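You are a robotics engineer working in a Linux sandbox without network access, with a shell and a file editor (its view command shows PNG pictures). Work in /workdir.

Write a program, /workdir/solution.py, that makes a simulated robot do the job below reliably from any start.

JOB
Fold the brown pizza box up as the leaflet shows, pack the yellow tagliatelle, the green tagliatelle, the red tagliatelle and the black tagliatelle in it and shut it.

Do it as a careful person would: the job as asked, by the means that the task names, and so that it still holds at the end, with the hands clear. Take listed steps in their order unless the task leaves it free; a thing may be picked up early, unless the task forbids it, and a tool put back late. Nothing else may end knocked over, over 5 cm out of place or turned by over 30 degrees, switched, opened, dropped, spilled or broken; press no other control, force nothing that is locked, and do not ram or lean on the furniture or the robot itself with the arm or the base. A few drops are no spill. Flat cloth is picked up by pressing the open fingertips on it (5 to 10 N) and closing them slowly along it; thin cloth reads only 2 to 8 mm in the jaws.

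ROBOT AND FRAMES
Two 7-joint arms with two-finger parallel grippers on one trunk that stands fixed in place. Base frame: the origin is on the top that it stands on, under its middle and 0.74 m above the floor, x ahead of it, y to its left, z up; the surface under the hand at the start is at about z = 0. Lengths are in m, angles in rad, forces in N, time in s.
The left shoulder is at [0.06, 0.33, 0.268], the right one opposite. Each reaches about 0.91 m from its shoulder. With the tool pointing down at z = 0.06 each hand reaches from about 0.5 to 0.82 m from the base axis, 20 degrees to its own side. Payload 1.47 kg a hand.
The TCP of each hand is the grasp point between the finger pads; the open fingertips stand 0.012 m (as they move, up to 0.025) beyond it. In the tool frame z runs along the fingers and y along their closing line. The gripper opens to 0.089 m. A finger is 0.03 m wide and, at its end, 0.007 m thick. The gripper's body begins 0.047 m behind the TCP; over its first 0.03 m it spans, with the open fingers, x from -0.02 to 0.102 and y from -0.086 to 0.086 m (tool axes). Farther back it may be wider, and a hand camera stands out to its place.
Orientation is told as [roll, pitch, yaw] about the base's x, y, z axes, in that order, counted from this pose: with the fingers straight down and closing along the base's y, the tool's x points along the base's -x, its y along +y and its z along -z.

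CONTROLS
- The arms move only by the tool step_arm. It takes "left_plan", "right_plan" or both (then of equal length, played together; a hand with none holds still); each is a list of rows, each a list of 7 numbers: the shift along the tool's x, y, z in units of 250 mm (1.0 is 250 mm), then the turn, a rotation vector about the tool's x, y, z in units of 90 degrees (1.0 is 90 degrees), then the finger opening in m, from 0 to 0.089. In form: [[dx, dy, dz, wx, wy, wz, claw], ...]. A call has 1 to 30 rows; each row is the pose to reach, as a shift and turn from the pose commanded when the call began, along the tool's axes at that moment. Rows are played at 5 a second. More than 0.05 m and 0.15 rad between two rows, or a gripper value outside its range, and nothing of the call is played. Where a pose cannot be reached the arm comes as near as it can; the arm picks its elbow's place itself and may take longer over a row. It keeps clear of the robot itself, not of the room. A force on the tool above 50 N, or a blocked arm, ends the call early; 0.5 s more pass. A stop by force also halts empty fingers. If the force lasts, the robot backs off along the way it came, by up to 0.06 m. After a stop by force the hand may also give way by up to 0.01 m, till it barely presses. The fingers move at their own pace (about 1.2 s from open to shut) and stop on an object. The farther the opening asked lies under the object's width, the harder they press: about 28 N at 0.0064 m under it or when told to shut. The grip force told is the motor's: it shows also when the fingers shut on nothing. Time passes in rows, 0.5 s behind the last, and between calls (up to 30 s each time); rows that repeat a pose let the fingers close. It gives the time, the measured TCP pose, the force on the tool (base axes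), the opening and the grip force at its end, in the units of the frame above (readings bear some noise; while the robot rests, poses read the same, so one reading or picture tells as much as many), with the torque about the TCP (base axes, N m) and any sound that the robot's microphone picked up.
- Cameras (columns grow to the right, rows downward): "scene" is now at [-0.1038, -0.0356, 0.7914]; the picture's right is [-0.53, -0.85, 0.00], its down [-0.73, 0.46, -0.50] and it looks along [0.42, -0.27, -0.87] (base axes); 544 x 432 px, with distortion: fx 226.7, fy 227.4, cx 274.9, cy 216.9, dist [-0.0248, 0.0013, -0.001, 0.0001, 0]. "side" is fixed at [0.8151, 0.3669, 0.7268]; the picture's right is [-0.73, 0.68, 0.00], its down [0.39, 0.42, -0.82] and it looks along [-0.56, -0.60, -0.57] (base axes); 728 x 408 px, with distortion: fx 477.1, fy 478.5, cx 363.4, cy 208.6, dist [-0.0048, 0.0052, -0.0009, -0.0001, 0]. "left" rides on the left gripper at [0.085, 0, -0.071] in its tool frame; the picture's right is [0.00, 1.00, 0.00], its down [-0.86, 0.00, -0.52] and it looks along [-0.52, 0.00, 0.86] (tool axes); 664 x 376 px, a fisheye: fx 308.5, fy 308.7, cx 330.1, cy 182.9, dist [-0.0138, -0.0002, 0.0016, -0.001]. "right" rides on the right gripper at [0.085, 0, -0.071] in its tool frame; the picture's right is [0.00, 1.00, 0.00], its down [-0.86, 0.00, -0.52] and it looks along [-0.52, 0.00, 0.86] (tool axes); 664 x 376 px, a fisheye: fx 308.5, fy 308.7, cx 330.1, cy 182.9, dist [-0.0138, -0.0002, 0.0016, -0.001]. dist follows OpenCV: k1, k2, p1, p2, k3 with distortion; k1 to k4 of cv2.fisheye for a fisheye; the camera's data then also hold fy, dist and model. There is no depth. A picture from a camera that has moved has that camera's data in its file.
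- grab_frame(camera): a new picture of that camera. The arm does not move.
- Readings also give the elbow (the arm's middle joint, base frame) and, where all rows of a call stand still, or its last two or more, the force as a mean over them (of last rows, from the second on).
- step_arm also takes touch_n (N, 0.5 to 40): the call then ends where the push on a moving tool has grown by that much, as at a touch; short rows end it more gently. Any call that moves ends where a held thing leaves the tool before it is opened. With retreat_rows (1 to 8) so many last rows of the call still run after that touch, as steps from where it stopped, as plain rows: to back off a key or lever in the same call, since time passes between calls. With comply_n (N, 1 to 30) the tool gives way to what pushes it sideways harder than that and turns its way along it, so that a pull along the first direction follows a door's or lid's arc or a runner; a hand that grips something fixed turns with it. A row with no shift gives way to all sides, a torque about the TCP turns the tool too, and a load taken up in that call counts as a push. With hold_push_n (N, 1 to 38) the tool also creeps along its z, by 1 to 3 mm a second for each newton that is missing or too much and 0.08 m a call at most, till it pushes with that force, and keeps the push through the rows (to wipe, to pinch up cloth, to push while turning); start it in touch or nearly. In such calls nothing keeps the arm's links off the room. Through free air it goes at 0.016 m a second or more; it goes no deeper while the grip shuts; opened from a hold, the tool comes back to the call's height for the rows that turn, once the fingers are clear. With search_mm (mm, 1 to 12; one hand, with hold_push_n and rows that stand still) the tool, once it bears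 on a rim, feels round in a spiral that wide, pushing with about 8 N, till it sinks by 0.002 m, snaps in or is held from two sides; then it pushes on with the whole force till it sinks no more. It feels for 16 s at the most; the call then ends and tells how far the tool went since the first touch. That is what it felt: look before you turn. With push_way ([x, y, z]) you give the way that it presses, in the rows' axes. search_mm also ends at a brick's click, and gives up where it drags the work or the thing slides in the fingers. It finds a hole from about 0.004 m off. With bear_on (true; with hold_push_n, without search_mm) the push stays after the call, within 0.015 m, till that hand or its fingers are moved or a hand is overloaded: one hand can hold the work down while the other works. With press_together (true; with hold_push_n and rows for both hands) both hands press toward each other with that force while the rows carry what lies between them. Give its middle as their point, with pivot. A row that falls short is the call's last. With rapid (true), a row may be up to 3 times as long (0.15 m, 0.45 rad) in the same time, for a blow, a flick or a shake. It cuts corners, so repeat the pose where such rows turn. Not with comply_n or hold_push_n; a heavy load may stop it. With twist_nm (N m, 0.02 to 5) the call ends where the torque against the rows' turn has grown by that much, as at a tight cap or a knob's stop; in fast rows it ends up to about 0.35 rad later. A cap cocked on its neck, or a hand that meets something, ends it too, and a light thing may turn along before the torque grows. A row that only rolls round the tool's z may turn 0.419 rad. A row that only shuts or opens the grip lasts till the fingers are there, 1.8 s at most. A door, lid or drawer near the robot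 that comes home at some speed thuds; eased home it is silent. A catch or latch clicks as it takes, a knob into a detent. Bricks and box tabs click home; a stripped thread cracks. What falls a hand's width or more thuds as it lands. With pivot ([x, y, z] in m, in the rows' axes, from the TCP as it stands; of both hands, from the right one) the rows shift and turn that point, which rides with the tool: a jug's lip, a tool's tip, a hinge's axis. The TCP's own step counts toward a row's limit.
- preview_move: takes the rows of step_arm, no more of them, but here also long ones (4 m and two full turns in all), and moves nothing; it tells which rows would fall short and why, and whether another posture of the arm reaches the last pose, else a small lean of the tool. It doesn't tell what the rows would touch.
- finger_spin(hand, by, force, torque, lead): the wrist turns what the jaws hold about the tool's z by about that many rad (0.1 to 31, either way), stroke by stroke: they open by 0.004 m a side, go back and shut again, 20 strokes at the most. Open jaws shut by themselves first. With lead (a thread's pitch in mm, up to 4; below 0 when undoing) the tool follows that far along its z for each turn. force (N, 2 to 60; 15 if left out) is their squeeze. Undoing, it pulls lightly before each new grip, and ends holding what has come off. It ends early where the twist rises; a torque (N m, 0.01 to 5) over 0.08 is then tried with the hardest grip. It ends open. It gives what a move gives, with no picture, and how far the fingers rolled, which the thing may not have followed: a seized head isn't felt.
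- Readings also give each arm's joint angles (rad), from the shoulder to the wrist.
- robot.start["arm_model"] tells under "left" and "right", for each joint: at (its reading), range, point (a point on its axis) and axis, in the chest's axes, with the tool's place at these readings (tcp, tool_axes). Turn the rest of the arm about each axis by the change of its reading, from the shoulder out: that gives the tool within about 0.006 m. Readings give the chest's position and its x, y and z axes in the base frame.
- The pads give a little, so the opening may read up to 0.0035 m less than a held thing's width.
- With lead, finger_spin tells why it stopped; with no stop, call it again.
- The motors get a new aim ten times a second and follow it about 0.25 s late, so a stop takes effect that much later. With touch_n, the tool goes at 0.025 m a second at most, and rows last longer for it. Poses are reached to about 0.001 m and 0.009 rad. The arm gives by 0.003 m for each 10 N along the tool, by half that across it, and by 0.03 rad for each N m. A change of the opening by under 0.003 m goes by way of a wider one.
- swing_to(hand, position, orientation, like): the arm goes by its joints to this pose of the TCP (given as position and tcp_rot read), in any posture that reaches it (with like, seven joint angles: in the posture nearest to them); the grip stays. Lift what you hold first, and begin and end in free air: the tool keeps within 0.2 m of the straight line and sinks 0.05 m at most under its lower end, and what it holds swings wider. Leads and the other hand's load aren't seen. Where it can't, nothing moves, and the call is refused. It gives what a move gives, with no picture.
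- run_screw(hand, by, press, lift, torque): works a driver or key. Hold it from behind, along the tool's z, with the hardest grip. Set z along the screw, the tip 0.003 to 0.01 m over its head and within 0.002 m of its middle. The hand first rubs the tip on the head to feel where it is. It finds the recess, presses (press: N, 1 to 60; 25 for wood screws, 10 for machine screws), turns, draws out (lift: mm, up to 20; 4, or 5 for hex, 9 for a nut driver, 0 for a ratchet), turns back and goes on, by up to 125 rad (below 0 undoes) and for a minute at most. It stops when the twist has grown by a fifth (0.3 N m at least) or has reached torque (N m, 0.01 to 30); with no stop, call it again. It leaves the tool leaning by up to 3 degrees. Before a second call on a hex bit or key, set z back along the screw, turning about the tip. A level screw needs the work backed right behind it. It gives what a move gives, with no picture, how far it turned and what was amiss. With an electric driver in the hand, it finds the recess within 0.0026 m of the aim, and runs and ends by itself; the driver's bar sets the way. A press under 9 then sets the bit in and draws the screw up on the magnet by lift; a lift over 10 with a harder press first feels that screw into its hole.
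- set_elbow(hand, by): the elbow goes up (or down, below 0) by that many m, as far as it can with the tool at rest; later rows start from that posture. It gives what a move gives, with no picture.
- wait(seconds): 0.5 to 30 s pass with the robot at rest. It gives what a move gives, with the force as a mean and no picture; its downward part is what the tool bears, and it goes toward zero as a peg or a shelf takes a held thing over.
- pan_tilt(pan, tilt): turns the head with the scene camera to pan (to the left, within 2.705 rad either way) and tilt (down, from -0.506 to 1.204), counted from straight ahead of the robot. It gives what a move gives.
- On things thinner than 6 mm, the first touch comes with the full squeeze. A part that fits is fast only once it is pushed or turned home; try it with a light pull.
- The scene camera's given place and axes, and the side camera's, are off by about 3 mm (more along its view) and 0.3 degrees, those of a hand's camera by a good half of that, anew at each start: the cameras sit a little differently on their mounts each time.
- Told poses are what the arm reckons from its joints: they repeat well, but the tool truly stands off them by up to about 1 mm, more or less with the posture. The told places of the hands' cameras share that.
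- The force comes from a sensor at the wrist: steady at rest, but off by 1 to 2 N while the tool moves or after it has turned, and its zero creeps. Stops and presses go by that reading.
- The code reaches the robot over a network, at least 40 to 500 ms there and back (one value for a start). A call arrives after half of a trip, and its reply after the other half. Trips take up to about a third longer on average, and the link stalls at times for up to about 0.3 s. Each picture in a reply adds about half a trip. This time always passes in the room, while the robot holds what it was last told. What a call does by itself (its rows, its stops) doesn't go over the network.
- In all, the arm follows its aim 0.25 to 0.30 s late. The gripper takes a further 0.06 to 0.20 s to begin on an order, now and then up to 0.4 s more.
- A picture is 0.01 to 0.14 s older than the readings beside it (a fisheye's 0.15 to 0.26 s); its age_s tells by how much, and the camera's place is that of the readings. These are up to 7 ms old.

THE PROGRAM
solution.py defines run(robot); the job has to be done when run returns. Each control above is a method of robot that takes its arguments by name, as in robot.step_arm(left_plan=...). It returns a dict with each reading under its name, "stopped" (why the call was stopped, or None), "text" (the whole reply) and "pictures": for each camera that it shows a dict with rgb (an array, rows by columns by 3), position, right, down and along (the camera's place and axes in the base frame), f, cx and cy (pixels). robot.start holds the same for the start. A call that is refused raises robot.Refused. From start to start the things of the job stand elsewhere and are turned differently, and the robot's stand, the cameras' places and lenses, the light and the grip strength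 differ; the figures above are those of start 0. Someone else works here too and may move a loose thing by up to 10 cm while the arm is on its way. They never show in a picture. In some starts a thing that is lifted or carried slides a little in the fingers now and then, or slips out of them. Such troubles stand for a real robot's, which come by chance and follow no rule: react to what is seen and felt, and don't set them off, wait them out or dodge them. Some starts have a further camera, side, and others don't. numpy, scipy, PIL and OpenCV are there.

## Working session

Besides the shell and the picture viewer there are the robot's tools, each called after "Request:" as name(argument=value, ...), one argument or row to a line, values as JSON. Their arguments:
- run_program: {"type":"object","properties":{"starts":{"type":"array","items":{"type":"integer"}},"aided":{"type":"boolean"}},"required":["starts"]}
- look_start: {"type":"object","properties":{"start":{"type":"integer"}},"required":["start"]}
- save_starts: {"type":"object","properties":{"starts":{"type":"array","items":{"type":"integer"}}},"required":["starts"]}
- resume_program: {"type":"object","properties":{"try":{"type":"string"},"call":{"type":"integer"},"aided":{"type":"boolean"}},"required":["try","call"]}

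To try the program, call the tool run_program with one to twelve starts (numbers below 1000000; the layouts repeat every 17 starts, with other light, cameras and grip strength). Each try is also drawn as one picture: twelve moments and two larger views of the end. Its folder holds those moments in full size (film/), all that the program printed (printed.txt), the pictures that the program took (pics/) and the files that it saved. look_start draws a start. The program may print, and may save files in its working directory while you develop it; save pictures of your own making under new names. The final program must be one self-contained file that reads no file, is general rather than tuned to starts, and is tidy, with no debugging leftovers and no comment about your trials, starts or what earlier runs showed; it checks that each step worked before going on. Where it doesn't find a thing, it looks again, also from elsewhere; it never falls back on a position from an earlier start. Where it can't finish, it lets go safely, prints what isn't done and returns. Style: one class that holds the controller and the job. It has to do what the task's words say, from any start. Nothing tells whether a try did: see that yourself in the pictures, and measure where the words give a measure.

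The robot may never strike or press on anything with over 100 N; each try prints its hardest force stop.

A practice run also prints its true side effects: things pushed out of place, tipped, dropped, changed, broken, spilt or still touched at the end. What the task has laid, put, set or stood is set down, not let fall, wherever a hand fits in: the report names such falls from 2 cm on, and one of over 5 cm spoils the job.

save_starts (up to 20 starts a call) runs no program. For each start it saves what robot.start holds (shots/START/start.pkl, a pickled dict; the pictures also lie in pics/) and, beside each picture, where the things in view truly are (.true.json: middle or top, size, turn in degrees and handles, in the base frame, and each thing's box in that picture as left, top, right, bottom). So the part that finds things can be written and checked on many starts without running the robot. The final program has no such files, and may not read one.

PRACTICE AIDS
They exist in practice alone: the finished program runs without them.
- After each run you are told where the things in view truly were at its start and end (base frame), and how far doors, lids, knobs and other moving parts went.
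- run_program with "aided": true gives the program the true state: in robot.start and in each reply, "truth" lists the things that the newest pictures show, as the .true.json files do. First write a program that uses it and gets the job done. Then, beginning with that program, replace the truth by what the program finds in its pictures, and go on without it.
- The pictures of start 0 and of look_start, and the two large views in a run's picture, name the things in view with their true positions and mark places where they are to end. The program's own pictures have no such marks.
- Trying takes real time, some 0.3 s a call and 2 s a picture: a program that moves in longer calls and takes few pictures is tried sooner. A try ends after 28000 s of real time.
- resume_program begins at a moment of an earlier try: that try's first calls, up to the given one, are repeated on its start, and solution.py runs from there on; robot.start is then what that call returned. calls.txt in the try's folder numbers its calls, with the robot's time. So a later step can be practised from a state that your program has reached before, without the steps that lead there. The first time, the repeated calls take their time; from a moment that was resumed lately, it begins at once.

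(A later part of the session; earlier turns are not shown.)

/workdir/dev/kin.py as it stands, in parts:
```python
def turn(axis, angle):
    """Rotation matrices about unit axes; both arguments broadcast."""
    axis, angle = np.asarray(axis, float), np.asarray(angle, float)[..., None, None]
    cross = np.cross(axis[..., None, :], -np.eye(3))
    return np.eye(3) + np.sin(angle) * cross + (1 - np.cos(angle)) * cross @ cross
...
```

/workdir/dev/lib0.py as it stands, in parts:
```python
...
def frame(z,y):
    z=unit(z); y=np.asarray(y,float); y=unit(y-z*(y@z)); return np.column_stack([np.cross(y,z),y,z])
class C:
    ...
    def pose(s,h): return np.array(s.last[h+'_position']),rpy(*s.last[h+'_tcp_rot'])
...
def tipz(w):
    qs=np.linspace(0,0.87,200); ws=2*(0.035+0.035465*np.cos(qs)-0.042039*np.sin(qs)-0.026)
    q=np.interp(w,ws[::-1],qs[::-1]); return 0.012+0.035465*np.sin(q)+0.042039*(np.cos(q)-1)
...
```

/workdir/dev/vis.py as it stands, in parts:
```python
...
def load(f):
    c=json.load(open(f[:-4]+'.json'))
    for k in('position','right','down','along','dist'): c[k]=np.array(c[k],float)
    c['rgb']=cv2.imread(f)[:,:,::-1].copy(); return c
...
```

View /workdir/pics/m.png

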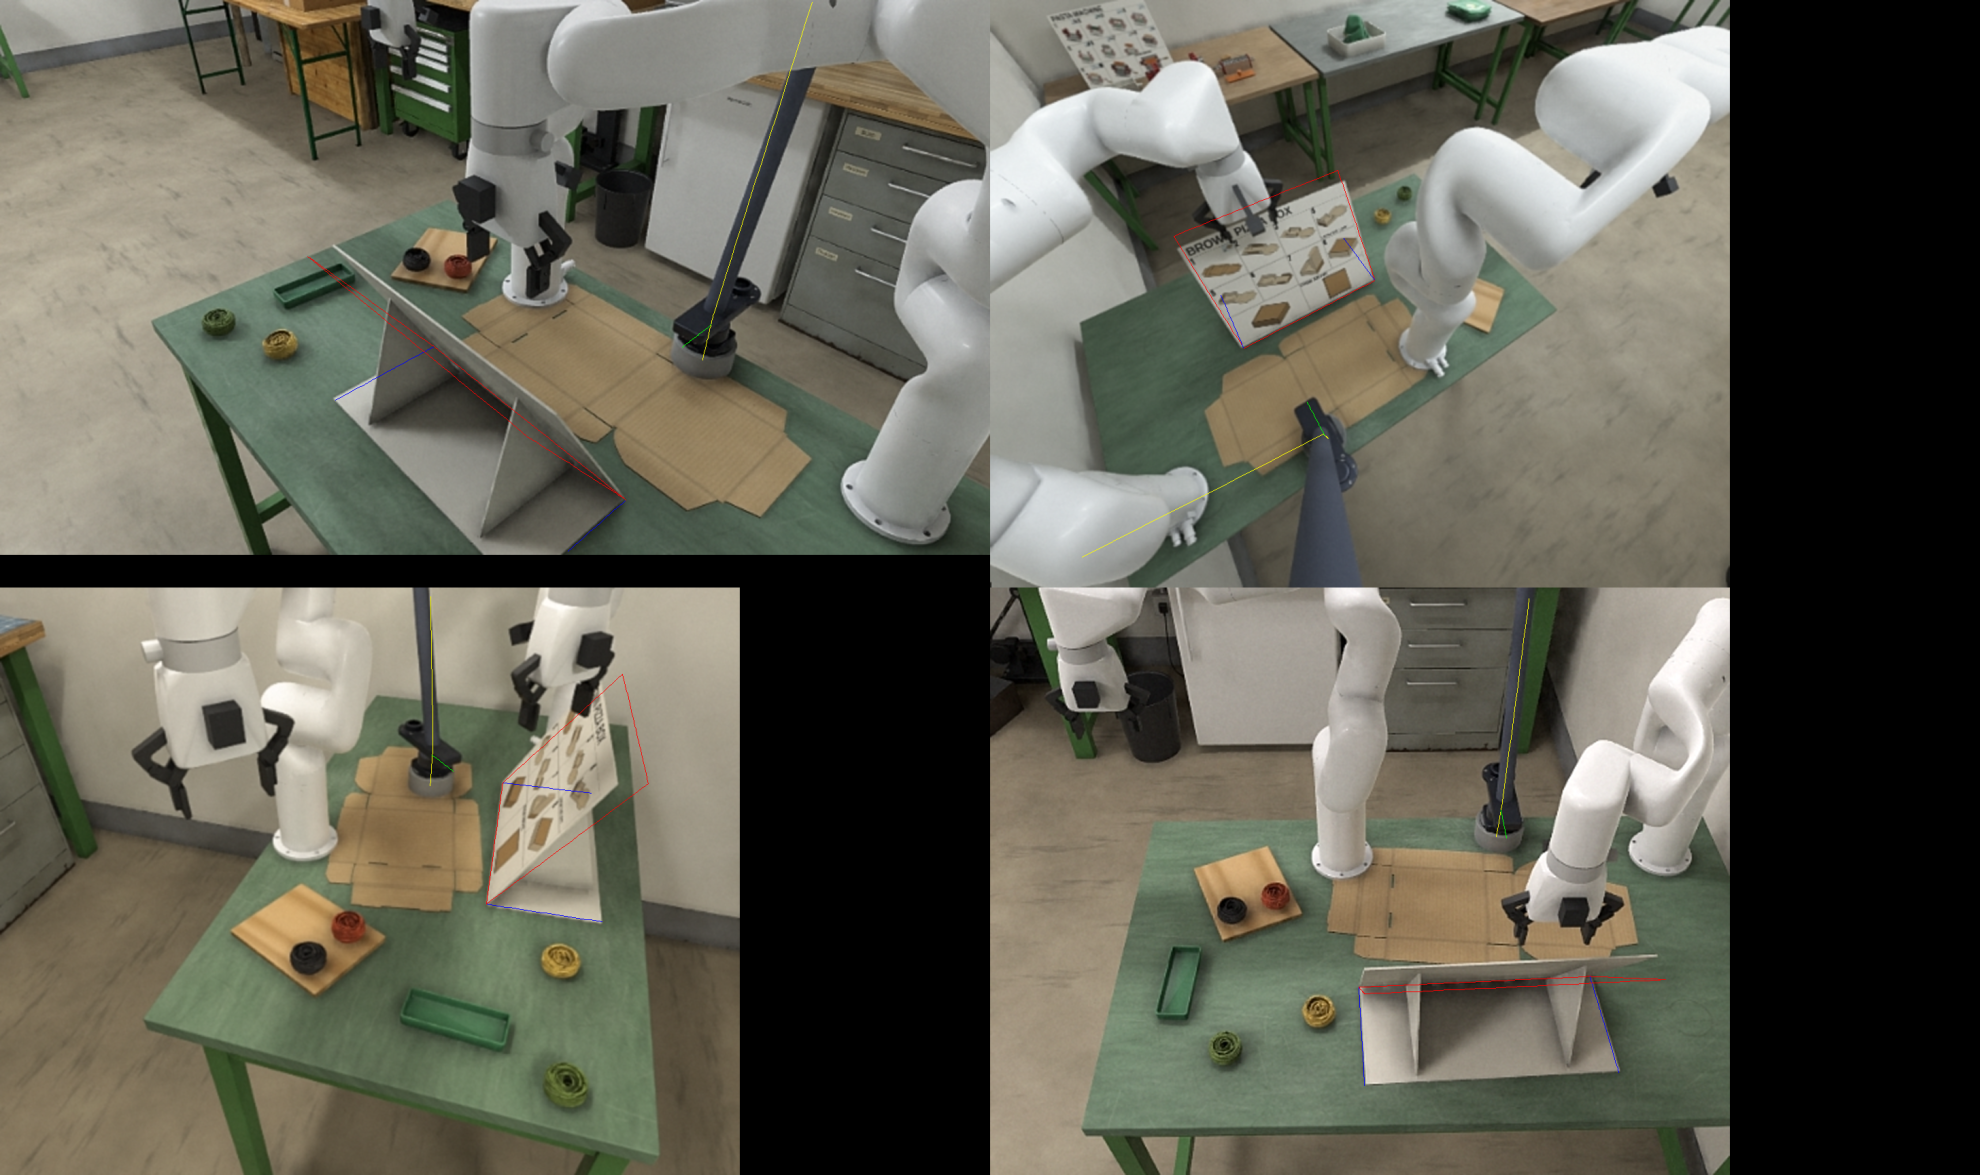

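```bash
mkdir -p /workdir/src; cd /workdir; cat > src/a_head.py <<'E'
"""Folds a pizza box from its flat blank, packs four pasta nests in it and shuts it."""
import itertools

import cv2
import numpy as np
from scipy.spatial.transform import Rotation

HANDS = ("left", "right")
OTHER = {"left": "right", "right": "left"}
X, Y, Z = np.eye(3)
TOOL_DOWN = np.diag([-1.0, 1.0, -1.0])
WIDE = 0.0888
CARD = 0.003


def mirrored(points):
    return [(-x, y) for x, y in reversed(points)]


def symmetric(points):
    return points + mirrored(points)


def blank_panels():
    """The blank, lying flat: name -> (parent, point on the crease, way outward, outline).

    The box frame has its origin under the middle of the base, y toward the lid and z up.
    """
    side = [(91.6, -93.2), (144.6, -93.2), (144.6, 93.2), (91.6, 93.2)]
    back_ear = [(94, 93.2), (142, 93.2), (142, 139), (129, 152), (94, 152)]
    front_ear = [(x, -y) for x, y in reversed(back_ear)]
    wing = [(86.9, 155), (103, 159), (117, 170), (127, 187), (131, 205), (131, 306), (86.9, 324)]
    inner = [(33, -206), (33, -209), (68, -209), (68, -206), (87, -206), (87, -156.7)]
    panels = {
        "base": (None, (0, 0), X, symmetric([(91.6, -96.5), (91.6, 96.5)])),
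        "front wall": ("base", (0, -96.5), -Y, symmetric([(91.6, -150.1), (91.6, -96.5)])),
        "wall top": ("front wall", (0, -150.1), -Y, symmetric([(87, -156.7), (87, -150.1)])),
        "inner wall": ("wall top", (0, -156.7), -Y, symmetric(inner)),
        "back wall": ("base", (0, 96.5), Y, symmetric([(91.6, 96.5), (91.6, 149.7)])),
        "lid": ("back wall", (0, 149.7), Y, symmetric([(86.9, 149.7), (86.9, 333)])),
        "lid flap": ("lid", (0, 333), Y, symmetric([(82, 333), (70, 377)])),
    }
    for name, sign, flip in (("right", 1, list), ("left", -1, mirrored)):
        panels[name + " side"] = ("base", (sign * 91.6, 0), sign * X, flip(side))
        panels[name + " front ear"] = (name + " side", (sign * 118, -93.2), -Y, flip(front_ear))
        panels[name + " back ear"] = (name + " side", (sign * 118, 93.2), Y, flip(back_ear))
        panels[name + " lid wing"] = ("lid", (sign * 86.9, 255), sign * X, flip(wing))

    def metres(points):
        points = np.array(points, float) / 1000
        return np.concatenate([points, np.full(points.shape[:-1] + (1,), CARD / 2)], -1)

    return {name: (parent, metres(crease), out, metres(outline))
            for name, (parent, crease, out, outline) in panels.items()}


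PANELS = blank_panels()

# The robot's fixed parts as capsules: both ends and the radius.
TRUNK = [((0, 0, 0), (0, 0, 0.01), 0.055), ((-0.08, 0, 0.08), (0.06, 0, 0.08), 0.03),
         ((0, 0, 0.1), (-0.1, 0, 0.75), 0.028), ((-0.1, -0.03, 0.78), (-0.1, 0.03, 0.78), 0.07)]


def unit(v):
    v = np.asarray(v, float)
    return v / np.linalg.norm(v, axis=-1, keepdims=True)


def dot(a, b):
    return np.sum(a * b, -1)


def apply(rot, v):
    return (rot @ np.asarray(v, float)[..., None])[..., 0]


def inverse(rot):
    return np.swapaxes(rot, -1, -2)


def wrap(angle):
    return (angle + np.pi) % (2 * np.pi) - np.pi


def turn(axis, angle):
    """Rotation matrices about unit axes; both arguments broadcast."""
    angle = np.asarray(angle, float)[..., None, None]
    cross = np.cross(np.asarray(axis, float)[..., None, :], -np.eye(3))
    return np.eye(3) + np.sin(angle) * cross + (1 - np.cos(angle)) * (cross @ cross)


def angle_about(axis, a, b):
    return np.arctan2(dot(axis, np.cross(a, b)), dot(a, b) - dot(a, axis) * dot(b, axis))


def turns_meeting(axis, v, w, value):
    """Both angles t for which turn(axis, t) @ v has the given dot product with w (nan if none)."""
    along = dot(axis, v) * dot(axis, w)
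    a, b = dot(v, w) - along, dot(np.cross(axis, v), w)
    with np.errstate(invalid="ignore", divide="ignore"):
        spread = np.arccos((value - along) / np.hypot(a, b))
    return np.arctan2(b, a) + np.stack([spread, -spread])


def upright(closing):
    """The tool's axes with the fingers straight down and closing along the given way."""
    return np.column_stack([np.cross(closing, -Z), closing, -Z])


def fingertip(gap):
    """How far the fingertips stand beyond the TCP at this opening."""
    return np.interp(gap, [0, 0.02, 0.04, 0.06, 0.075, 0.089], [0.0242, 0.0247, 0.0235, 0.0205, 0.0168, 0.012])


def tip_pose(point, rot, gap, finger=0):
    """The pose (TCP, axes, opening) that puts a fingertip's pad side, or the middle of both, at a point."""
    return np.asarray(point, float) - rot @ [0, finger * gap / 2, fingertip(gap)], rot, gap


def raised(pose, by):
    return pose[0] + by * Z, pose[1], pose[2]


def placed(place, pose):
    """A pose given in the box frame, for the box at place (x, y, yaw)."""
    rot = turn(Z, place[2])
    return rot @ pose[0] + [place[0], place[1], 0], rot @ pose[1], pose[2]


def between(poses, step, turn_step):
    """The poses that follow the first one, filled in so that no step is longer than given."""
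    out = []
    for (p0, r0, _), (p1, r1, gap) in zip(poses, poses[1:]):
        spin = Rotation.from_matrix(r0.T @ r1).as_rotvec()
        count = max(1, int(np.ceil(max(np.linalg.norm(p1 - p0) / step, np.linalg.norm(spin) / turn_step) - 1e-6)))
        for share in np.arange(1, count + 1) / count:
            out.append((p0 + (p1 - p0) * share, r0 @ Rotation.from_rotvec(spin * share).as_matrix(), gap))
    return out


def panel_frames(place, folds):
    """Each panel's rotation and shift from the flat blank to the base frame."""
    frames = {}
    for name, (parent, crease, out, _) in PANELS.items():
        if parent is None:
            frames[name] = turn(Z, place[2]), np.array([place[0], place[1], 0.0])
        else:
            rot, shift = frames[parent]
            bend = turn(np.cross(out, Z), np.radians(folds.get(name, 0.0)))
            frames[name] = rot @ bend, shift + rot @ (crease - bend @ crease)
    return frames


def capsule_distance(points, a, b):
    a, span = np.asarray(a, float), np.subtract(b, a)
    share = np.clip((points - a) @ span / (span @ span), 0, 1)
    return np.linalg.norm(points - a - share[..., None] * span, axis=-1)


def hand_balls(p, rot, gap):
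    """Centres of the balls that cover a hand; their radii are HAND_RADII."""
    gap = np.broadcast_to(gap, p.shape[:-1])[..., None, None]
    local = HAND_BALLS[:, :3] + gap * HAND_BALLS[:, 3:6]
    return p[..., None, :] + local @ inverse(rot)


# Balls over a hand, in the tool frame: centre, its shift for each metre of opening, radius.
HAND_BALLS = np.array(
    [(0, s * 0.002, 0.010, 0, s * 0.5, -0.12, 0.014) for s in (1, -1)]
    + [(0, s * 0.008, -0.018, 0, s * 0.5, -0.12, 0.019) for s in (1, -1)]
    + [(0, s * 0.034, -0.052, 0, s * 0.37, -0.08, 0.021) for s in (1, -1)]
    + [(0, s * 0.022, -0.082, 0, 0, 0, 0.037) for s in (1, -1)]
    + [(0, 0, z, 0, 0, 0, 0.046) for z in (-0.12, -0.16, -0.2)]
    + [(0.089, 0, -0.08, 0, 0, 0, 0.026), (0.055, 0, -0.1, 0, 0, 0, 0.018)])
HAND_RADII = HAND_BALLS[:, 6]
E
python - <<'E'
exec(open('/workdir/dev/lib0.py').read())
for w in [0,0.01,0.02,0.04,0.06,0.075,0.089]: print(w,round(tipz(w),4))
E
```

```text
0 0.0242
0.01 0.0248
0.02 0.025
0.04 0.0239
0.06 0.0208
0.075 0.017
0.089 0.012
```

```bash
cd /workdir; sed -i 's/\[0.0242, 0.0247, 0.0235, 0.0205, 0.0168, 0.012\]/[0.0242, 0.025, 0.0239, 0.0208, 0.017, 0.012]/' src/a_head.py
cat > src/b_kin.py <<'E'


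def read_arm(start, hand):
    """An arm's joint axes at its first posture, and balls that cover its links."""
    model, chest = start["arm_model"][hand], np.array(start["chest position"])
    point, axis = np.array(model["point"]) + chest, unit(model["axis"])
    shoulder, upper, elbow, wrist = point[0], point[2], point[3], point[4]
    forearm = wrist + axis[4] * dot(elbow - wrist, axis[4])
    flange = point[6] + axis[6] * dot(wrist - point[6], axis[6])
    balls = [(0, shoulder + s * 0.045 * axis[1], 0.055) for s in (1, -1)]
    balls += [(2, shoulder + (upper - shoulder) * s, 0.064) for s in (0.3, 0.5, 0.7, 0.9)]
    balls += [(3, elbow + s * 0.04 * axis[3], 0.056) for s in (1, -1)]
    balls += [(3, forearm + (wrist - forearm) * s, 0.055) for s in (0.1, 0.28, 0.46, 0.64, 0.82)]
    balls += [(4, wrist + s * 0.035 * axis[5], 0.046) for s in (1, -1)] + [(5, flange, 0.048)]
    u, _, v = np.linalg.svd(np.array(model["tool_axes"]).T)
    link, centre, radius = (np.array(column) for column in zip(*balls))
    return {"at": np.array(model["at"]), "range": np.array(model["range"]), "point": point, "axis": axis,
            "tcp": np.array(model["tcp"]) + chest, "rot": u @ v, "link": link, "centre": centre,
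            "radius": np.r_[radius, HAND_RADII]}


def forward(arm, q):
    """The TCP, the tool's axes, the links' balls and the Jacobian at joint angles q."""
    rot, shift, balls, axes, points = np.eye(3), np.zeros(3), [], [], []
    for j in range(7):
        step = turn(arm["axis"][j], q[..., j] - arm["at"][j])
        shift = shift + apply(rot, arm["point"][j] - step @ arm["point"][j])
        rot = rot @ step
        axes.append(rot @ arm["axis"][j])
        points.append(rot @ arm["point"][j] + shift)
        balls.append(arm["centre"][arm["link"] == j] @ inverse(rot) + shift[..., None, :])
    tcp, axes = rot @ arm["tcp"] + shift, np.stack(axes, -2)
    lever = np.cross(axes, tcp[..., None, :] - np.stack(points, -2))
    return tcp, rot @ arm["rot"], np.concatenate(balls, -2), inverse(np.concatenate([lever, axes], -1))


def backward(arm, p, rot, last):
    """The four postures that reach a pose with the last joint at a given angle (nan where there is none)."""
    a, shoulder, elbow, wrist = arm["axis"], arm["point"][0], arm["point"][3], arm["point"][4]
    r7 = rot @ arm["rot"].T
    r6 = r7 @ turn(a[6], arm["at"][6] - last)
    reach = p + r7 @ (arm["point"][6] - arm["tcp"]) + r6 @ (wrist - arm["point"][6]) - shoulder
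    fore, upper = wrist - elbow, elbow - shoulder
    d4 = turns_meeting(a[3], fore, upper, (dot(reach, reach) - fore @ fore - upper @ upper) / 2)[0]
    r4 = turn(a[3], d4)
    aimed = turn(unit(unit(reach) + unit(upper + r4 @ fore)), np.pi)
    r3 = turn(unit(reach), turns_meeting(unit(reach), aimed @ r4 @ a[4], r6 @ a[5], 0.0)) @ aimed
    d2 = turns_meeting(a[1], a[2], a[0], (r3 @ a[2]) @ a[0])
    r2 = turn(a[1], d2)
    d1 = angle_about(a[0], r2 @ a[2], r3 @ a[2])
    d3 = angle_about(a[2], a[1], inverse(turn(a[0], d1) @ r2) @ r3 @ a[1])
    rest = inverse(r3 @ r4) @ r6
    d5, d6 = angle_about(a[4], a[5], rest @ a[5]), -angle_about(a[5], a[4], inverse(rest) @ a[4])
    q = np.stack(np.broadcast_arrays(d1, d2, d3, d4, d5, d6, last - arm["at"][6]), -1) + arm["at"]
    middle = arm["range"].mean(1)
    return (wrap(q - middle) + middle).reshape(4, *q.shape[2:])


def follow(arm, q, p, rot):
    """The posture in which the arm arrives at a nearby pose, moving its joints as little as it can."""
    for _ in range(3):
        tcp, now, _, jacobian = forward(arm, q)
        error = np.concatenate([p - tcp, Rotation.from_matrix(rot @ inverse(now)).as_rotvec()], -1)
        square = jacobian @ inverse(jacobian) + 1e-5 * np.eye(6)
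        q = q + np.clip(apply(inverse(jacobian), np.linalg.solve(square, error[..., None])[..., 0]), -0.6, 0.6)
    return q


def gaps_between(a, a_radii, b, b_radii):
    """The least gap between each set of balls in a (n, balls, 3) and each in b (m, balls, 3)."""
    flat_a, flat_b = a.reshape(-1, 3).astype("f4"), b.reshape(-1, 3).astype("f4")
    square = dot(flat_a, flat_a)[:, None] + dot(flat_b, flat_b) - 2 * flat_a @ flat_b.T
    gap = np.sqrt(np.maximum(square, 0)).reshape(len(a), -1, len(b), b.shape[1]) - b_radii.astype("f4")
    return (gap.min(3) - a_radii[:, None]).min(1)
E
cat > src/c_core.py <<'E'


class PizzaBoxJob:
    """Drives both arms: plans their postures, looks, folds the box, packs it and shuts it."""

    def __init__(self, robot):
        self.robot = robot
        self.now = robot.start
        self.arms = {hand: read_arm(robot.start, hand) for hand in HANDS}
        self.aim = {hand: self.pose(hand) for hand in HANDS}
        self.place = None
        self.folds = {}
        self.leaflet = None
        self.left_limit = 0.49
        self.vias = {}
        self.heard = ""

    # ---- readings and plain moves ----

    def pose(self, hand):
        rot = Rotation.from_euler("xyz", self.now[hand + "_tcp_rot"]).as_matrix() @ TOOL_DOWN
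        return np.array(self.now[hand + "_position"]), rot, float(np.clip(self.now[hand + "_opening"], 0, WIDE))

    def joints(self, hand):
        return np.array(self.now[hand + "_joint angles"])

    def force(self, hand):
        return np.array(self.now[hand + "_contact_force"])

    def move(self, hand, poses, step=0.04, turn_step=0.14, **options):
        """Plays a path of poses with one hand; tells whether it ran to its end."""
        path = between([self.aim[hand], *poses], step, turn_step)
        for first in range(0, len(path), 30):
            p0, r0, _ = self.aim[hand]
            part = path[first:first + 30]
            rows = [[*(r0.T @ (p - p0) / 0.25).tolist(),
                     *(Rotation.from_matrix(r0.T @ rot).as_rotvec() / (np.pi / 2)).tolist(), float(gap)]
                    for p, rot, gap in part]
            self.now = self.robot.step_arm(**{hand + "_plan": rows}, **options)
            self.heard += self.now["text"]
            self.aim[hand] = part[-1]
            if self.now["stopped"] or "out of reach" in self.now["text"]:
                self.aim[hand] = (*self.pose(hand)[:2], part[-1][2])
                return False
        return True

    def grip(self, hand, gap):
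        return self.move(hand, [(*self.aim[hand][:2], gap)])

    def swing(self, hand, q):
        p, rot = forward(self.arms[hand], q)[:2]
        angles = Rotation.from_matrix(rot @ TOOL_DOWN).as_euler("xyz")
        self.now = self.robot.swing_to(hand=hand, position=p.tolist(), orientation=angles.tolist(), like=q.tolist())
        self.aim[hand] = (*(self.pose(hand)[:2] if self.now["stopped"] else (p, rot)), self.aim[hand][2])
        return not self.now["stopped"]

    # ---- keeping clear ----

    def balls(self, hand, q, gap):
        p, rot, links, _ = forward(self.arms[hand], q)
        return np.concatenate([links, hand_balls(p, rot, gap)], -2)

    def leaflet_distance(self, points):
        x, y, yaw = self.leaflet
        across, deep, high = np.moveaxis((points - [x, y, 0]) @ turn(Z, yaw), -1, 0)
        deep = deep + LEAFLET[1] / 2
        face = high * np.sin(LEAFLET_LEAN) - deep * np.cos(LEAFLET_LEAN)
        out = np.stack([np.abs(across) - LEAFLET[0] / 2, np.maximum(face, -deep),
                        np.maximum(high - LEAFLET[2], deep - LEAFLET[1])])
        return np.maximum(np.linalg.norm(np.maximum(out[:2], 0), axis=0) + np.minimum(out[:2].max(0), 0), out[2])

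    def room_gap(self, points, radii):
        """The gap from each set of balls to the leaflet, the camera mast and the arms' columns."""
        distance = self.leaflet_distance(points)
        for a, b, radius in TRUNK:
            distance = np.minimum(distance, capsule_distance(points, a, b) - radius)
        for arm in self.arms.values():
            shoulder = arm["point"][0]
            distance = np.minimum(distance, capsule_distance(points, shoulder * [1, 1, 0], shoulder) - 0.058)
        return (np.minimum(distance, self.left_limit - points[..., 1]) - radii).min(-1)

    def arm_gap(self, hand, balls):
        """The gap from an arm to the room, the table and its own upper parts."""
        radii = self.arms[hand]["radius"]
        gap = self.room_gap(balls[..., 4:, :], radii[4:])
        gap = np.minimum(gap, (balls[..., 2] - radii)[..., :-len(HAND_RADII) + 4].min(-1) if False else gap)
        gap = np.minimum(gap, self.left_limit - (balls[..., 2:4, 1] + radii[2:4]).max(-1))
        inner = np.linalg.norm(balls[..., :5, None, :] - balls[..., None, 13:, :], axis=-1)
        return np.minimum(gap, (inner - radii[:5, None] - radii[13:]).min((-1, -2)) + 0.015)

    def box_gap(self, points, radii, place=None):
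        """The gap from each set of balls to the table and to the panels that stand up."""
        distance = points[..., 2]
        for name, (rot, shift) in panel_frames(self.place if place is None else place, self.folds).items():
            outline = PANELS[name][3]
            if (outline @ rot.T + shift)[:, 2].max() > 0.015:
                local = (points - shift) @ rot
                outside = local - np.clip(local, outline.min(0), outline.max(0))
                distance = np.minimum(distance, np.linalg.norm(outside, axis=-1))
        return (distance - radii).min(-1)

    def postures(self, hand, strokes, keep=40, handicap=0.0):
        """The best ways for an arm to play any one of several paths.

        Gives their costs, which path each plays, its first posture and the balls that it sweeps.
        """
        arm = self.arms[hand]
        keys = np.unique(np.linspace(0, len(strokes[0]) - 1, 7).round().astype(int))
        p, rot, gap = (np.array([[stroke[k][i] for k in keys] for stroke in strokes]) for i in range(3))
        able = np.flatnonzero(self.room_gap(hand_balls(p, rot, gap), HAND_RADII).min(1) > 0)
        q = backward(arm, p[able, 0, None], rot[able, 0, None], np.linspace(-2.85, 2.85, 20))
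        which = np.broadcast_to(able[:, None], q.shape[:-1]).ravel()
        q = q.reshape(-1, 7)
        good = (self.joint_room(hand, q) > 0.1) & (np.abs(q[:, 1]) < 1.25) & (np.abs(q[:, 2]) < 1.9)
        which, path = which[good], [q[good]]
        if not len(which):
            return []
        for k in range(1, len(keys)):
            path.append(follow(arm, path[-1], p[which, k], rot[which, k]))
        path = np.stack(path, 1)
        tcp, axes, links, _ = forward(arm, path)
        balls = np.concatenate([links, hand_balls(tcp, axes, gap[which])], -2)
        clear, room = self.arm_gap(hand, balls).min(1), self.joint_room(hand, path).min(1)
        good = (clear > 0) & (room > 0.08) & (np.linalg.norm(tcp - p[which], axis=-1).max(1) < 0.002)
        cost = (crowding(clear) + 4 * np.maximum(0, 0.25 - room) + 0.15 * np.abs(np.diff(path, axis=1)).max(2).sum(1)
                + 0.15 * np.abs(path[:, 0] - self.joints(hand)).max(1) + 0.3 * np.abs(np.sin(path[:, :, 4])).mean(1)
                + 0.3 * (np.cos(path[:, 0, 4]) < 0) + np.broadcast_to(handicap, len(strokes))[which])
        order = np.flatnonzero(good)[np.argsort(cost[good])]
        rank = np.array([np.sum(which[order[:i]] == which[k]) for i, k in enumerate(order)], int)
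        order = order[np.argsort(cost[order] + 0.15 * rank)][:keep]
        return [(cost[k], which[k], path[k, 0], balls[k].reshape(-1, 3)) for k in order]

    def joint_room(self, hand, q):
        low, high = self.arms[hand]["range"].T
        return np.minimum(q - low, high - q).min(-1)

    def pair_gaps(self, hand, ways, other_ways):
        a, b = (np.array([way[3] for way in group]) for group in (ways, other_ways))
        a_radii, b_radii = (np.resize(self.arms[h]["radius"], balls.shape[1]) for h, balls in ((hand, a), (OTHER[hand], b)))
        return gaps_between(a, a_radii, b, b_radii)

    def swing_gap(self, hand, start, end, other):
        """The least gap along joint swings from start to end while the other arm stands at other."""
        start, end = np.broadcast_arrays(np.atleast_2d(start), np.atleast_2d(end))
        share = np.linspace(0, 1, 16)[:, None]
        balls = self.balls(hand, start[:, None] + (end - start)[:, None] * share, self.aim[hand][2])
        radii, others = self.arms[hand]["radius"], self.balls(OTHER[hand], other, self.aim[OTHER[hand]][2])
        gap = np.minimum(self.arm_gap(hand, balls), self.box_gap(balls, radii) - 0.005)
        apart = gaps_between(balls.reshape(-1, len(radii), 3), radii, others[None], self.arms[OTHER[hand]]["radius"])
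        gap = np.minimum(gap, apart.reshape(gap.shape))
        tcp = forward(self.arms[hand], start[:, None] + (end - start)[:, None] * share)[0]
        stray = np.linalg.norm(tcp - tcp[:, :1] - (tcp[:, -1:] - tcp[:, :1]) * share, axis=-1).max(1)
        sink = np.minimum(tcp[:, 0, 2], tcp[:, -1, 2]) - tcp[..., 2].min(1)
        allowed = np.minimum(0.012, np.minimum(gap[:, :1], gap[:, -1:]) - 0.002)
        return np.where((stray < 0.18) & (sink < 0.04), (gap - allowed).min(1), -1.0)

    def via_postures(self, hand):
        """Postures in free air that a swing may pass through, or that an arm may wait in."""
        if hand not in self.vias:
            shoulder, rng = self.arms[hand]["point"][0], np.random.default_rng(1)
            inward, strokes = -np.sign(shoulder[1]), []
            for _ in range(110):
                reach, bearing = rng.uniform(0.2, 0.45), inward * rng.uniform(-0.6, 1.3)
                point = shoulder * [1, 1, 0] + [reach * np.cos(bearing), reach * np.sin(bearing), rng.uniform(0.12, 0.36)]
                strokes.append([(point, turn(Z, rng.uniform(-np.pi, np.pi)) @ TOOL_DOWN, WIDE)])
            ways = self.postures(hand, strokes, keep=10000)
            q = np.array([way[2] for way in ways])
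            q = q[self.arm_gap(hand, self.balls(hand, q, WIDE)) > 0.014]
            self.vias[hand] = q[np.unique((np.linspace(0, 1, 160) ** 2 * (len(q) - 1)).astype(int))]
        return self.vias[hand]

    def route(self, hand, start, end, other):
        """The postures to swing through from start to end, or None."""
        if np.abs(end - start).max() < 0.01:
            return []
        if self.swing_gap(hand, start, end, other)[0] >= 0:
            return [end]
        vias = self.via_postures(hand)
        out, home = self.swing_gap(hand, start, vias, other) >= 0, self.swing_gap(hand, vias, end, other) >= 0
        length = np.abs(vias - start).max(1), np.abs(vias - end).max(1)
        if np.any(out & home):
            return [vias[np.argmin(np.where(out & home, length[0] + length[1], np.inf))], end]
        for first in np.flatnonzero(out)[np.argsort(length[0][out])][:8]:
            if home.any():
                linked = self.swing_gap(hand, vias[first], vias[home], other) >= 0
                total = np.abs(vias[home] - vias[first]).max(1) + length[1][home]
                if linked.any():
                    return [vias[first], vias[home][np.argmin(np.where(linked, total, np.inf))], end]
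        return None

    def waiting_postures(self, hand, swept):
        """Postures, nearest first, in which an arm is clear of the balls that the other one sweeps."""
        q = np.vstack([self.joints(hand), self.via_postures(hand)])
        balls, radii = self.balls(hand, q, self.aim[hand][2]), self.arms[hand]["radius"]
        gap = gaps_between(balls, radii, swept[None], np.resize(self.arms[OTHER[hand]]["radius"], len(swept)))[:, 0]
        gap[1:] = np.minimum(gap[1:], self.box_gap(balls[1:], radii))
        cost = np.abs(q - q[0]).max(1) - 12 * np.minimum(gap, 0.1) + 2 * (np.arange(len(q)) > 0)
        return q[gap > 0.02][np.argsort(cost[gap > 0.02])]

    def schedule(self, goals):
        """An order of swings that takes the arms to their goal postures, or None."""
        start = {hand: self.joints(hand) for hand in HANDS}
        orders = [[(a, goals[a]), (OTHER[a], goals[OTHER[a]])] for a in goals]
        best = None
        for attempt in range(2):
            for order in orders:
                at, swings, length = dict(start), [], 0.0
                for hand, q in order:
                    route = self.route(hand, at[hand], q, at[OTHER[hand]])
                    if route is None:
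                        break
                    for via in route:
                        swings.append((hand, via))
                        length, at[hand] = length + 1 + np.abs(via - at[hand]).max(), via
                else:
                    if best is None or length < best[0]:
                        best = length, swings
                    if attempt or len(swings) <= 2:
                        return best[1]
            if best:
                return best[1]
            orders = []
            for hand in HANDS:
                other = OTHER[hand]
                sweep = np.linspace(start[other], goals[other], 6)
                for q in self.waiting_postures(hand, self.balls(other, sweep, WIDE).reshape(-1, 3))[:3]:
                    orders.append([(hand, q), (other, goals[other]), (hand, goals[hand])])
        return None
E
python - <<'E'
s=open('/workdir/src/a_head.py').read()
s=s.replace('''CARD = 0.003
''','''CARD = 0.003
LEAFLET = (0.42, 0.193, 0.265)
LEAFLET_LEAN = np.radians(30)
''')
s=s.replace('''def hand_balls(''','''def crowding(gap):
    """The cost of passing something at this distance."""
    return 2.0 * (np.maximum(0, 0.03 - gap) / 0.03) ** 2


def hand_balls(''')
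open('/workdir/src/a_head.py','w').write(s)
s=open('/workdir/src/c_core.py').read()
s=s.replace("        gap = np.minimum(gap, (balls[..., 2] - radii)[..., :-len(HAND_RADII) + 4].min(-1) if False else gap)\n","")
open('/workdir/src/c_core.py','w').write(s)
E
```

```text
(no output)
```

```bash
cd /workdir; cat > src/d_act.py <<'E'

    def arrange(self, goals, gaps):
        """Swings the arms to their goal postures and sets their openings; tells whether that worked."""
        for hand, gap in gaps.items():
            if gap < self.aim[hand][2] - 0.003:
                self.grip(hand, gap)
        swings = self.schedule(goals)
        try:
            if swings is None or not all(self.swing(hand, q) for hand, q in swings):
                return False
        except self.robot.Refused as refusal:
            self.log("refused", refusal)
            return False
        for hand, gap in gaps.items():
            if gap > self.aim[hand][2] + 0.003:
                self.grip(hand, gap)
        return True

    def solo_plans(self, strokes, hands=HANDS, handicap=0.0):
        """Ways to play one of the strokes with one hand, best first: (cost, hand, stroke, goals)."""
        plans = []
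        for hand in hands:
            for cost, which, q, swept in self.postures(hand, strokes, 6, handicap):
                for rest in self.waiting_postures(OTHER[hand], swept)[:1]:
                    shift = np.abs(rest - self.joints(OTHER[hand])).max()
                    plans.append((cost + 0.15 * shift + 0.2 * (shift > 0), hand, which, {hand: q, OTHER[hand]: rest}))
        return sorted(plans, key=lambda plan: plan[0])

    def duo_plans(self, place, strokes, holds):
        """Ways to play a stroke while the other hand holds the box: (cost, hand, stroke, goals, hold)."""
        strokes, holds = ([[placed(place, pose) for pose in path] for path in paths] for paths in (strokes, holds))
        plans = []
        for hand in HANDS:
            ways = self.postures(hand, strokes, 20)
            props = self.postures(OTHER[hand], holds, 120) if ways else []
            if props:
                gaps = self.pair_gaps(hand, ways, props)
                cost = np.array([way[0] for way in ways])[:, None] + [way[0] for way in props] + crowding(gaps)
                for i, j in enumerate(np.where(gaps > 0, cost, np.inf).argmin(1)):
                    if gaps[i, j] > 0:
                        plans.append((cost[i, j], hand, ways[i][1], {hand: ways[i][2], OTHER[hand]: props[j][2]}, props[j][1]))
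        return sorted(plans, key=lambda plan: plan[0])

    # ---- strokes, in the box frame ----

    def hold_strokes(self, points, away_from):
        """Ways to press the shut fingertips on one of the points."""
        holds = []
        for point in points:
            point = np.array([*point, CARD])
            away = unit((point - away_from) * [1, 1, 0])
            for lean, yaw in itertools.product((0.0, 0.3), np.arange(6) * np.pi / 3):
                rot = turn(np.cross(Z, away), lean) @ upright(turn(Z, yaw) @ away)
                touch = tip_pose(point + Z * np.abs(rot[2, :2]) @ [0.013, 0.006], rot, 0.0) if False else tip_pose(
                    point + Z * (np.abs(rot[2, :2]) @ [0.013, 0.006]), rot, 0.0)
                hold = [raised(touch, 0.085), touch]
                if self.box_gap(hand_balls(*touch)[2:], HAND_RADII[2:], (0, 0, 0)) > 0.003:
                    holds.append(hold)
        return holds

    def press(self, hand, hold):
        """Presses the box on the table."""
        touch = placed(self.place, hold[1])
        self.move(hand, [raised(touch, 0.008)])
        depth = 0.006
        for _ in range(4):
            self.move(hand, [raised(touch, -depth)], step=0.007)
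            push = self.force(hand)[2]
            self.log("press", hand, depth, self.force(hand))
            if push > 20:
                return True
            depth += np.clip((26 - push) / 3000, 0.002, 0.005)
        return False

    def withdraw(self, hand, height=0.09):
        """Takes a hand straight up till its fingertips are at the given height."""
        p, rot, gap = self.aim[hand]
        rise = height - (p + rot[:, 2] * fingertip(gap))[2]
        if rise > 0.002:
            self.move(hand, [raised(self.aim[hand], rise)])

    def lift_stroke(self, edge, out, finger, path):
        """An open hand's poses for a path (outward, up) of one fingertip from a flap's free edge."""
        rot = turn(np.cross(out, Z), -0.04) @ upright(finger * out)
        return [tip_pose(np.array(edge) + u * out + z * Z, rot, WIDE, finger) for u, z in path]

    def fold_path(self, length, angle):
        """The fingertip's path that lifts a flap by its edge and folds it over to the given angle."""
        path = [((length - 0.004) * np.cos(t), (length - 0.004) * np.sin(t)) for t in np.radians([0, 10, 20, 30, 40, 50, 60, 70])]
        grip = length - 0.013
        for t in np.radians(np.linspace(90, angle, 5)):
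            path.append((grip * np.cos(t) + CARD / 2 * np.sin(t), CARD / 2 + grip * np.sin(t) - CARD / 2 * np.cos(t)))
        return [(u - length, z) for u, z in path]

    def lift_plan(self, edges, out, path, hold_points):
        outline = [(0.008, 0.09), (0.008, 0), *path[::3], path[-1], (path[-1][0], 0.09)]
        options = list(itertools.product(edges, (1, -1)))
        strokes = [self.lift_stroke(edge, out, finger, outline) for edge, finger in options]
        return options, strokes, self.hold_strokes(hold_points, np.mean(edges, 0) + out * (path[-1][0] / 2 - WIDE / 2))

    def engage(self, strokes, holds):
        """Brings one hand to a stroke's start and presses the box down with the other."""
        for cost, hand, which, goals, hold in self.duo_plans(self.place, strokes, holds)[:4]:
            self.log("plan", round(cost, 2), hand, which, hold, goals)
            if self.arrange(goals, {hand: strokes[which][0][2], OTHER[hand]: 0.0}):
                self.press(OTHER[hand], holds[hold])
                return hand, which
        return None, None

    def lift(self, hand, edge, out, finger, path):
        """Sets a finger pad against a flap's edge and takes the flap along the path."""
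        way = turn(Z, self.place[2]) @ out

        def poses(points):
            return [placed(self.place, pose) for pose in self.lift_stroke(edge, out, finger, points)]

        self.move(hand, poses([(0.008, 0.01)]))
        self.move(hand, poses([(0.008, -0.0015)]), step=0.006)
        floor = (self.pose(hand)[0] - poses([(0.008, 0)])[0][0])[2] - 0.0003
        self.log("floor", round(floor, 4), self.force(hand))
        for reach in (0.003, 0.006, 0.009):
            self.move(hand, poses([(0.005, floor), (-reach, floor)] if reach < 0.004 else [(-reach, floor)]), step=0.004)
            found = (self.pose(hand)[0] - poses([(0, 0)])[0][0]) @ way
            self.log("edge", round(found, 4), self.force(hand))
            if self.force(hand) @ way > 5:
                break
        self.move(hand, poses([(u + found, z + floor) for u, z in path]), step=0.009)
        self.log("end", self.force(hand), np.round(self.pose(hand)[0] - self.aim[hand][0], 4))

    def fold_flap(self, name, angle, offsets, hold_points):
        _, crease, out, outline = PANELS[name]
        length = ((outline - crease) @ out).max()
        edges = [(crease + length * out + offset * np.cross(Z, out)) * [1, 1, 0] for offset in offsets]
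        path = self.fold_path(length, angle)
        options, strokes, holds = self.lift_plan(edges, out, path, hold_points)
        hand, which = self.engage(strokes, holds)
        if hand is None:
            return False
        self.lift(hand, options[which][0], out, options[which][1], path)
        self.probe("folded")
        way = turn(Z, self.place[2]) @ out
        p, rot, gap = self.aim[hand]
        self.move(hand, [(p + 0.012 * Z + 0.006 * way, rot, gap), (p + 0.05 * Z + 0.03 * way, rot, gap)])
        self.withdraw(hand)
        self.withdraw(OTHER[hand])
        return True

    def slide(self, goal, walls):
        """Takes the box by one of its standing walls and slides it to another place."""
        strokes = []
        for (point, out), finger in itertools.product(walls, (1, -1)):
            rot = upright(finger * out)
            over, shut = tip_pose([*point, 0.02] + 0.006 * out, rot, 0.05), tip_pose([*point, 0.02] + 0 * out, rot, 0.0)
            strokes.append([placed(self.place, raised(over, 0.07)), placed(self.place, over), placed(self.place, shut),
                            placed((np.array(self.place) + goal) / 2, shut), placed(goal, shut), placed(goal, over),
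                            placed(goal, raised(over, 0.07))])
        for cost, hand, which, goals in self.solo_plans(strokes)[:4]:
            self.log("slide", round(cost, 2), hand, which)
            if self.arrange(goals, {hand: 0.05}):
                stroke = strokes[which]
                self.move(hand, stroke[1:2])
                self.move(hand, [stroke[2]] * 5)
                self.log("pinch", self.now[hand + "_opening"], self.force(hand))
                self.move(hand, stroke[3:5], step=0.02, turn_step=0.08)
                self.grip(hand, 0.05)
                self.move(hand, stroke[5:])
                self.place = np.array(goal)
                return True
        return False
E
python - <<'E'
s=open('/workdir/src/d_act.py').read()
s=s.replace('''tip_pose(point + Z * np.abs(rot[2, :2]) @ [0.013, 0.006], rot, 0.0) if False else tip_pose(
                    point + Z * (np.abs(rot[2, :2]) @ [0.013, 0.006]), rot, 0.0)''','''tip_pose(point + Z * (np.abs(rot[2, :2]) @ [0.013, 0.006]), rot, 0.0)''')
open('/workdir/src/d_act.py','w').write(s)
import pickle
st=pickle.load(open('/workdir/shots/0/start.pkl','rb'))
open('/workdir/dev/model.py','w').write('ARM_MODEL=%r\n'%st['arm_model'])
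E
cat > dev/aid.py <<'E'


import time
np.set_printoptions(linewidth=200,suppress=True,precision=3)
class Aided(PizzaBoxJob):
    def __init__(s,robot,leaflet=None):
        if 'arm_model' not in robot.start: robot.start['arm_model']=ARM_MODEL
        s.known={}
        super().__init__(robot)
        if leaflet is not None: s.leaflet=np.array([leaflet[0],leaflet[1],np.radians(leaflet[2])])
        s.digest(robot.start.get('truth',[])); s.t0=time.time()
    def log(s,*a): print('%.0f'%s.now['clock'],*a)
    def digest(s,truth):
        d={t['name']:t for t in truth}; s.known.update(d)
        if 'leaflet' in d: s.leaflet=np.array([*d['leaflet']['centre'][:2],np.radians(d['leaflet']['yaw'])])
        for k,t in d.items():
            if 'now' in t: s.folds[k[16:]]=t['now']
        if 'brown pizza box' in d:
            b=d['brown pizza box']; o=np.array(b['centre'][:2]); yaw=np.radians(b['yaw'])
            num=0;den=0
            for k,t in d.items():
                if 'pivot' in t:
                    n=k[16:]; R,sh=panel_frames((0,0,0),s.folds)[n]
                    if n in('lid flap','lid','wall top','back wall','front wall'):
                        m=(R@PANELS[n][1]+sh)[:2]; v=np.array(t['pivot'][:2])-o; w=m@m
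                        num+=w*wrap(np.arctan2(v[1],v[0])-np.arctan2(m[1],m[0])-yaw); den+=w
            s.place=np.array([*o,yaw+num/(den+0.005)])
        return d
    def probe(s,tag='',cams=('scene',)):
        d={}
        for c in cams: d.update(s.digest(s.robot.grab_frame(camera=c).get('truth',[])))
        b=d.get('brown pizza box',{})
        short=lambda n:''.join(w[0] for w in n.split()).upper()
        s.log('TRUTH',tag,s.place*[1,1,57.3],'z',b.get('centre',[0,0,0])[2],'tilt',b.get('tilt'),' '.join('%s=%.0f'%(short(k[16:]),t['now']) for k,t in sorted(d.items()) if 'now' in t and abs(t['now'])>1.5),'click' if 'click' in s.heard else '','(%.0fs)'%(time.time()-s.t0))
E
cat > dev/mk.sh <<'E'
#!/bin/bash
cd /workdir; cat src/*.py dev/model.py dev/aid.py $1 > solution.py; python -c "import ast;ast.parse(open('solution.py').read())"
E
chmod +x dev/mk.sh
cat > dev/x1.py <<'E'
def run(robot):
    j=Aided(robot)
    grid=[(x,y) for x in(-0.05,0,0.05) for y in(-0.13,-0.07,0.07,0.13)]
    j.fold_flap('right side',143,(-0.05,0,0.05),grid); j.probe('rs')
    j.slide((0.24,-0.02,0.0),[((0.0916,y),X) for y in(-0.05,0,0.05)]); j.probe('slid')
    j.fold_flap('left side',143,(-0.06,0,0.06),grid); j.probe('ls')
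E
cat > dev/fake.py <<'E'
import sys,pickle,json,glob,time
import numpy as np
class Fake:
    class Refused(Exception): pass
    def __init__(s,n,ns):
        s.ns=ns; s.start=pickle.load(open('/workdir/shots/%d/start.pkl'%n,'rb')); tr={}
        for f in glob.glob('/workdir/shots/%d/pics/*.true.json'%n):
            for t in json.load(open(f))['things']: tr[t['name']]=t
        s.start['truth']=list(tr.values()); s.state=dict(s.start); s.state['truth']=[]; s.arms={h:ns['read_arm'](s.start,h) for h in('left','right')}
    def set(s,h,q):
        p,R=s.ns['forward'](s.arms[h],q)[:2]; s.state[h+'_joint angles']=list(q); s.state[h+'_position']=list(p)
        s.state[h+'_tcp_rot']=list(s.ns['Rotation'].from_matrix(R@s.ns['TOOL_DOWN']).as_euler('xyz'))
    def swing_to(s,hand,position,orientation,like):
        s.state['clock']+=0.9+np.abs(np.array(like)-s.state[hand+'_joint angles']).max()/0.88; s.set(hand,np.array(like)); return dict(s.state)
    def step_arm(s,left_plan=None,right_plan=None,**kw):
        Rot=s.ns['Rotation']
        for h,rows in(('left',left_plan),('right',right_plan)):
            if rows is None: continue
            q=np.array(s.state[h+'_joint angles']); p,R=s.ns['forward'](s.arms[h],q)[:2]
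            for r in rows: q=s.ns['follow'](s.arms[h],q,p+R@np.array(r[:3])*0.25,R@Rot.from_rotvec(np.array(r[3:6])*np.pi/2).as_matrix())
            s.set(h,q); s.state[h+'_opening']=rows[-1][6]; s.state['clock']+=0.6+0.2*len(rows); s.state[h+'_contact_force']=[0,0,25]
        return dict(s.state)
    def grab_frame(s,camera): return {'truth':[]}
if __name__=='__main__':
    ns={}; exec(compile(open('/workdir/solution.py').read(),'/workdir/solution.py','exec'),ns); ns['run'](Fake(int(sys.argv[1]),ns))
E
dev/mk.sh dev/x1.py; python dev/fake.py 11
```

```text
0 plan 1.54 right 1 133 {'right': array([-1.294, -0.397,  1.54 ,  2.438, -2.577, -0.841, -1.65 ]), 'left': array([ 1.038, -0.06 ,  0.039,  2.475,  0.003,  0.727, -1.05 ])}
1 plan 1.55 right 1 139 {'right': array([-0.879,  0.587,  1.681,  2.465,  2.423, -0.919, -0.15 ]), 'left': array([ 0.373, -0.252,  0.689,  2.678,  0.697,  0.495, -1.65 ])}
1 plan 1.55 right 3 89 {'right': array([-0.026, -0.474,  0.7  ,  2.783,  0.453,  0.818,  1.95 ]), 'left': array([ 1.835, -0.175, -0.652,  2.559, -0.16 ,  0.728, -2.55 ])}
9 press left 0.006 [ 0  0 25]
11 floor -0.0018 [ 0  0 25]
12 edge -0.003 [ 0  0 25]
13 edge -0.006 [ 0  0 25]
13 edge -0.009 [ 0  0 25]
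18 end [ 0  0 25] [-0. -0.  0.]
18 TRUTH folded [ 0.186 -0.144 -5.326] z 0 tilt None   (6s)
21 TRUTH rs [ 0.186 -0.144 -5.326] z 0 tilt None   (6s)
21 slide 1.65 left 1
29 pinch 0.0 [ 0  0 25]
33 TRUTH slid [ 0.24 -0.02  0.  ] z 0 tilt None   (6s)
33 plan 0.75 right 4 123 {'right': array([ 0.409, -0.92 ,  1.019,  2.877,  0.851,  1.044,  2.25 ]), 'left': array([ 0.7  , -0.173,  0.186,  2.592,  0.048,  0.72 , -0.15 ])}
40 press left 0.006 [ 0  0 25]
42 floor -0.0018 [ 0  0 25]
43 edge -0.003 [ 0  0 25]
44 edge -0.006 [ 0  0 25]
44 edge -0.009 [ 0  0 25]
49 end [ 0  0 25] [-0. -0.  0.]
49 TRUTH folded [ 0.24 -0.02  0.  ] z 0 tilt None   (7s)
52 TRUTH ls [ 0.24 -0.02  0.  ] z 0 tilt None   (7s)
```

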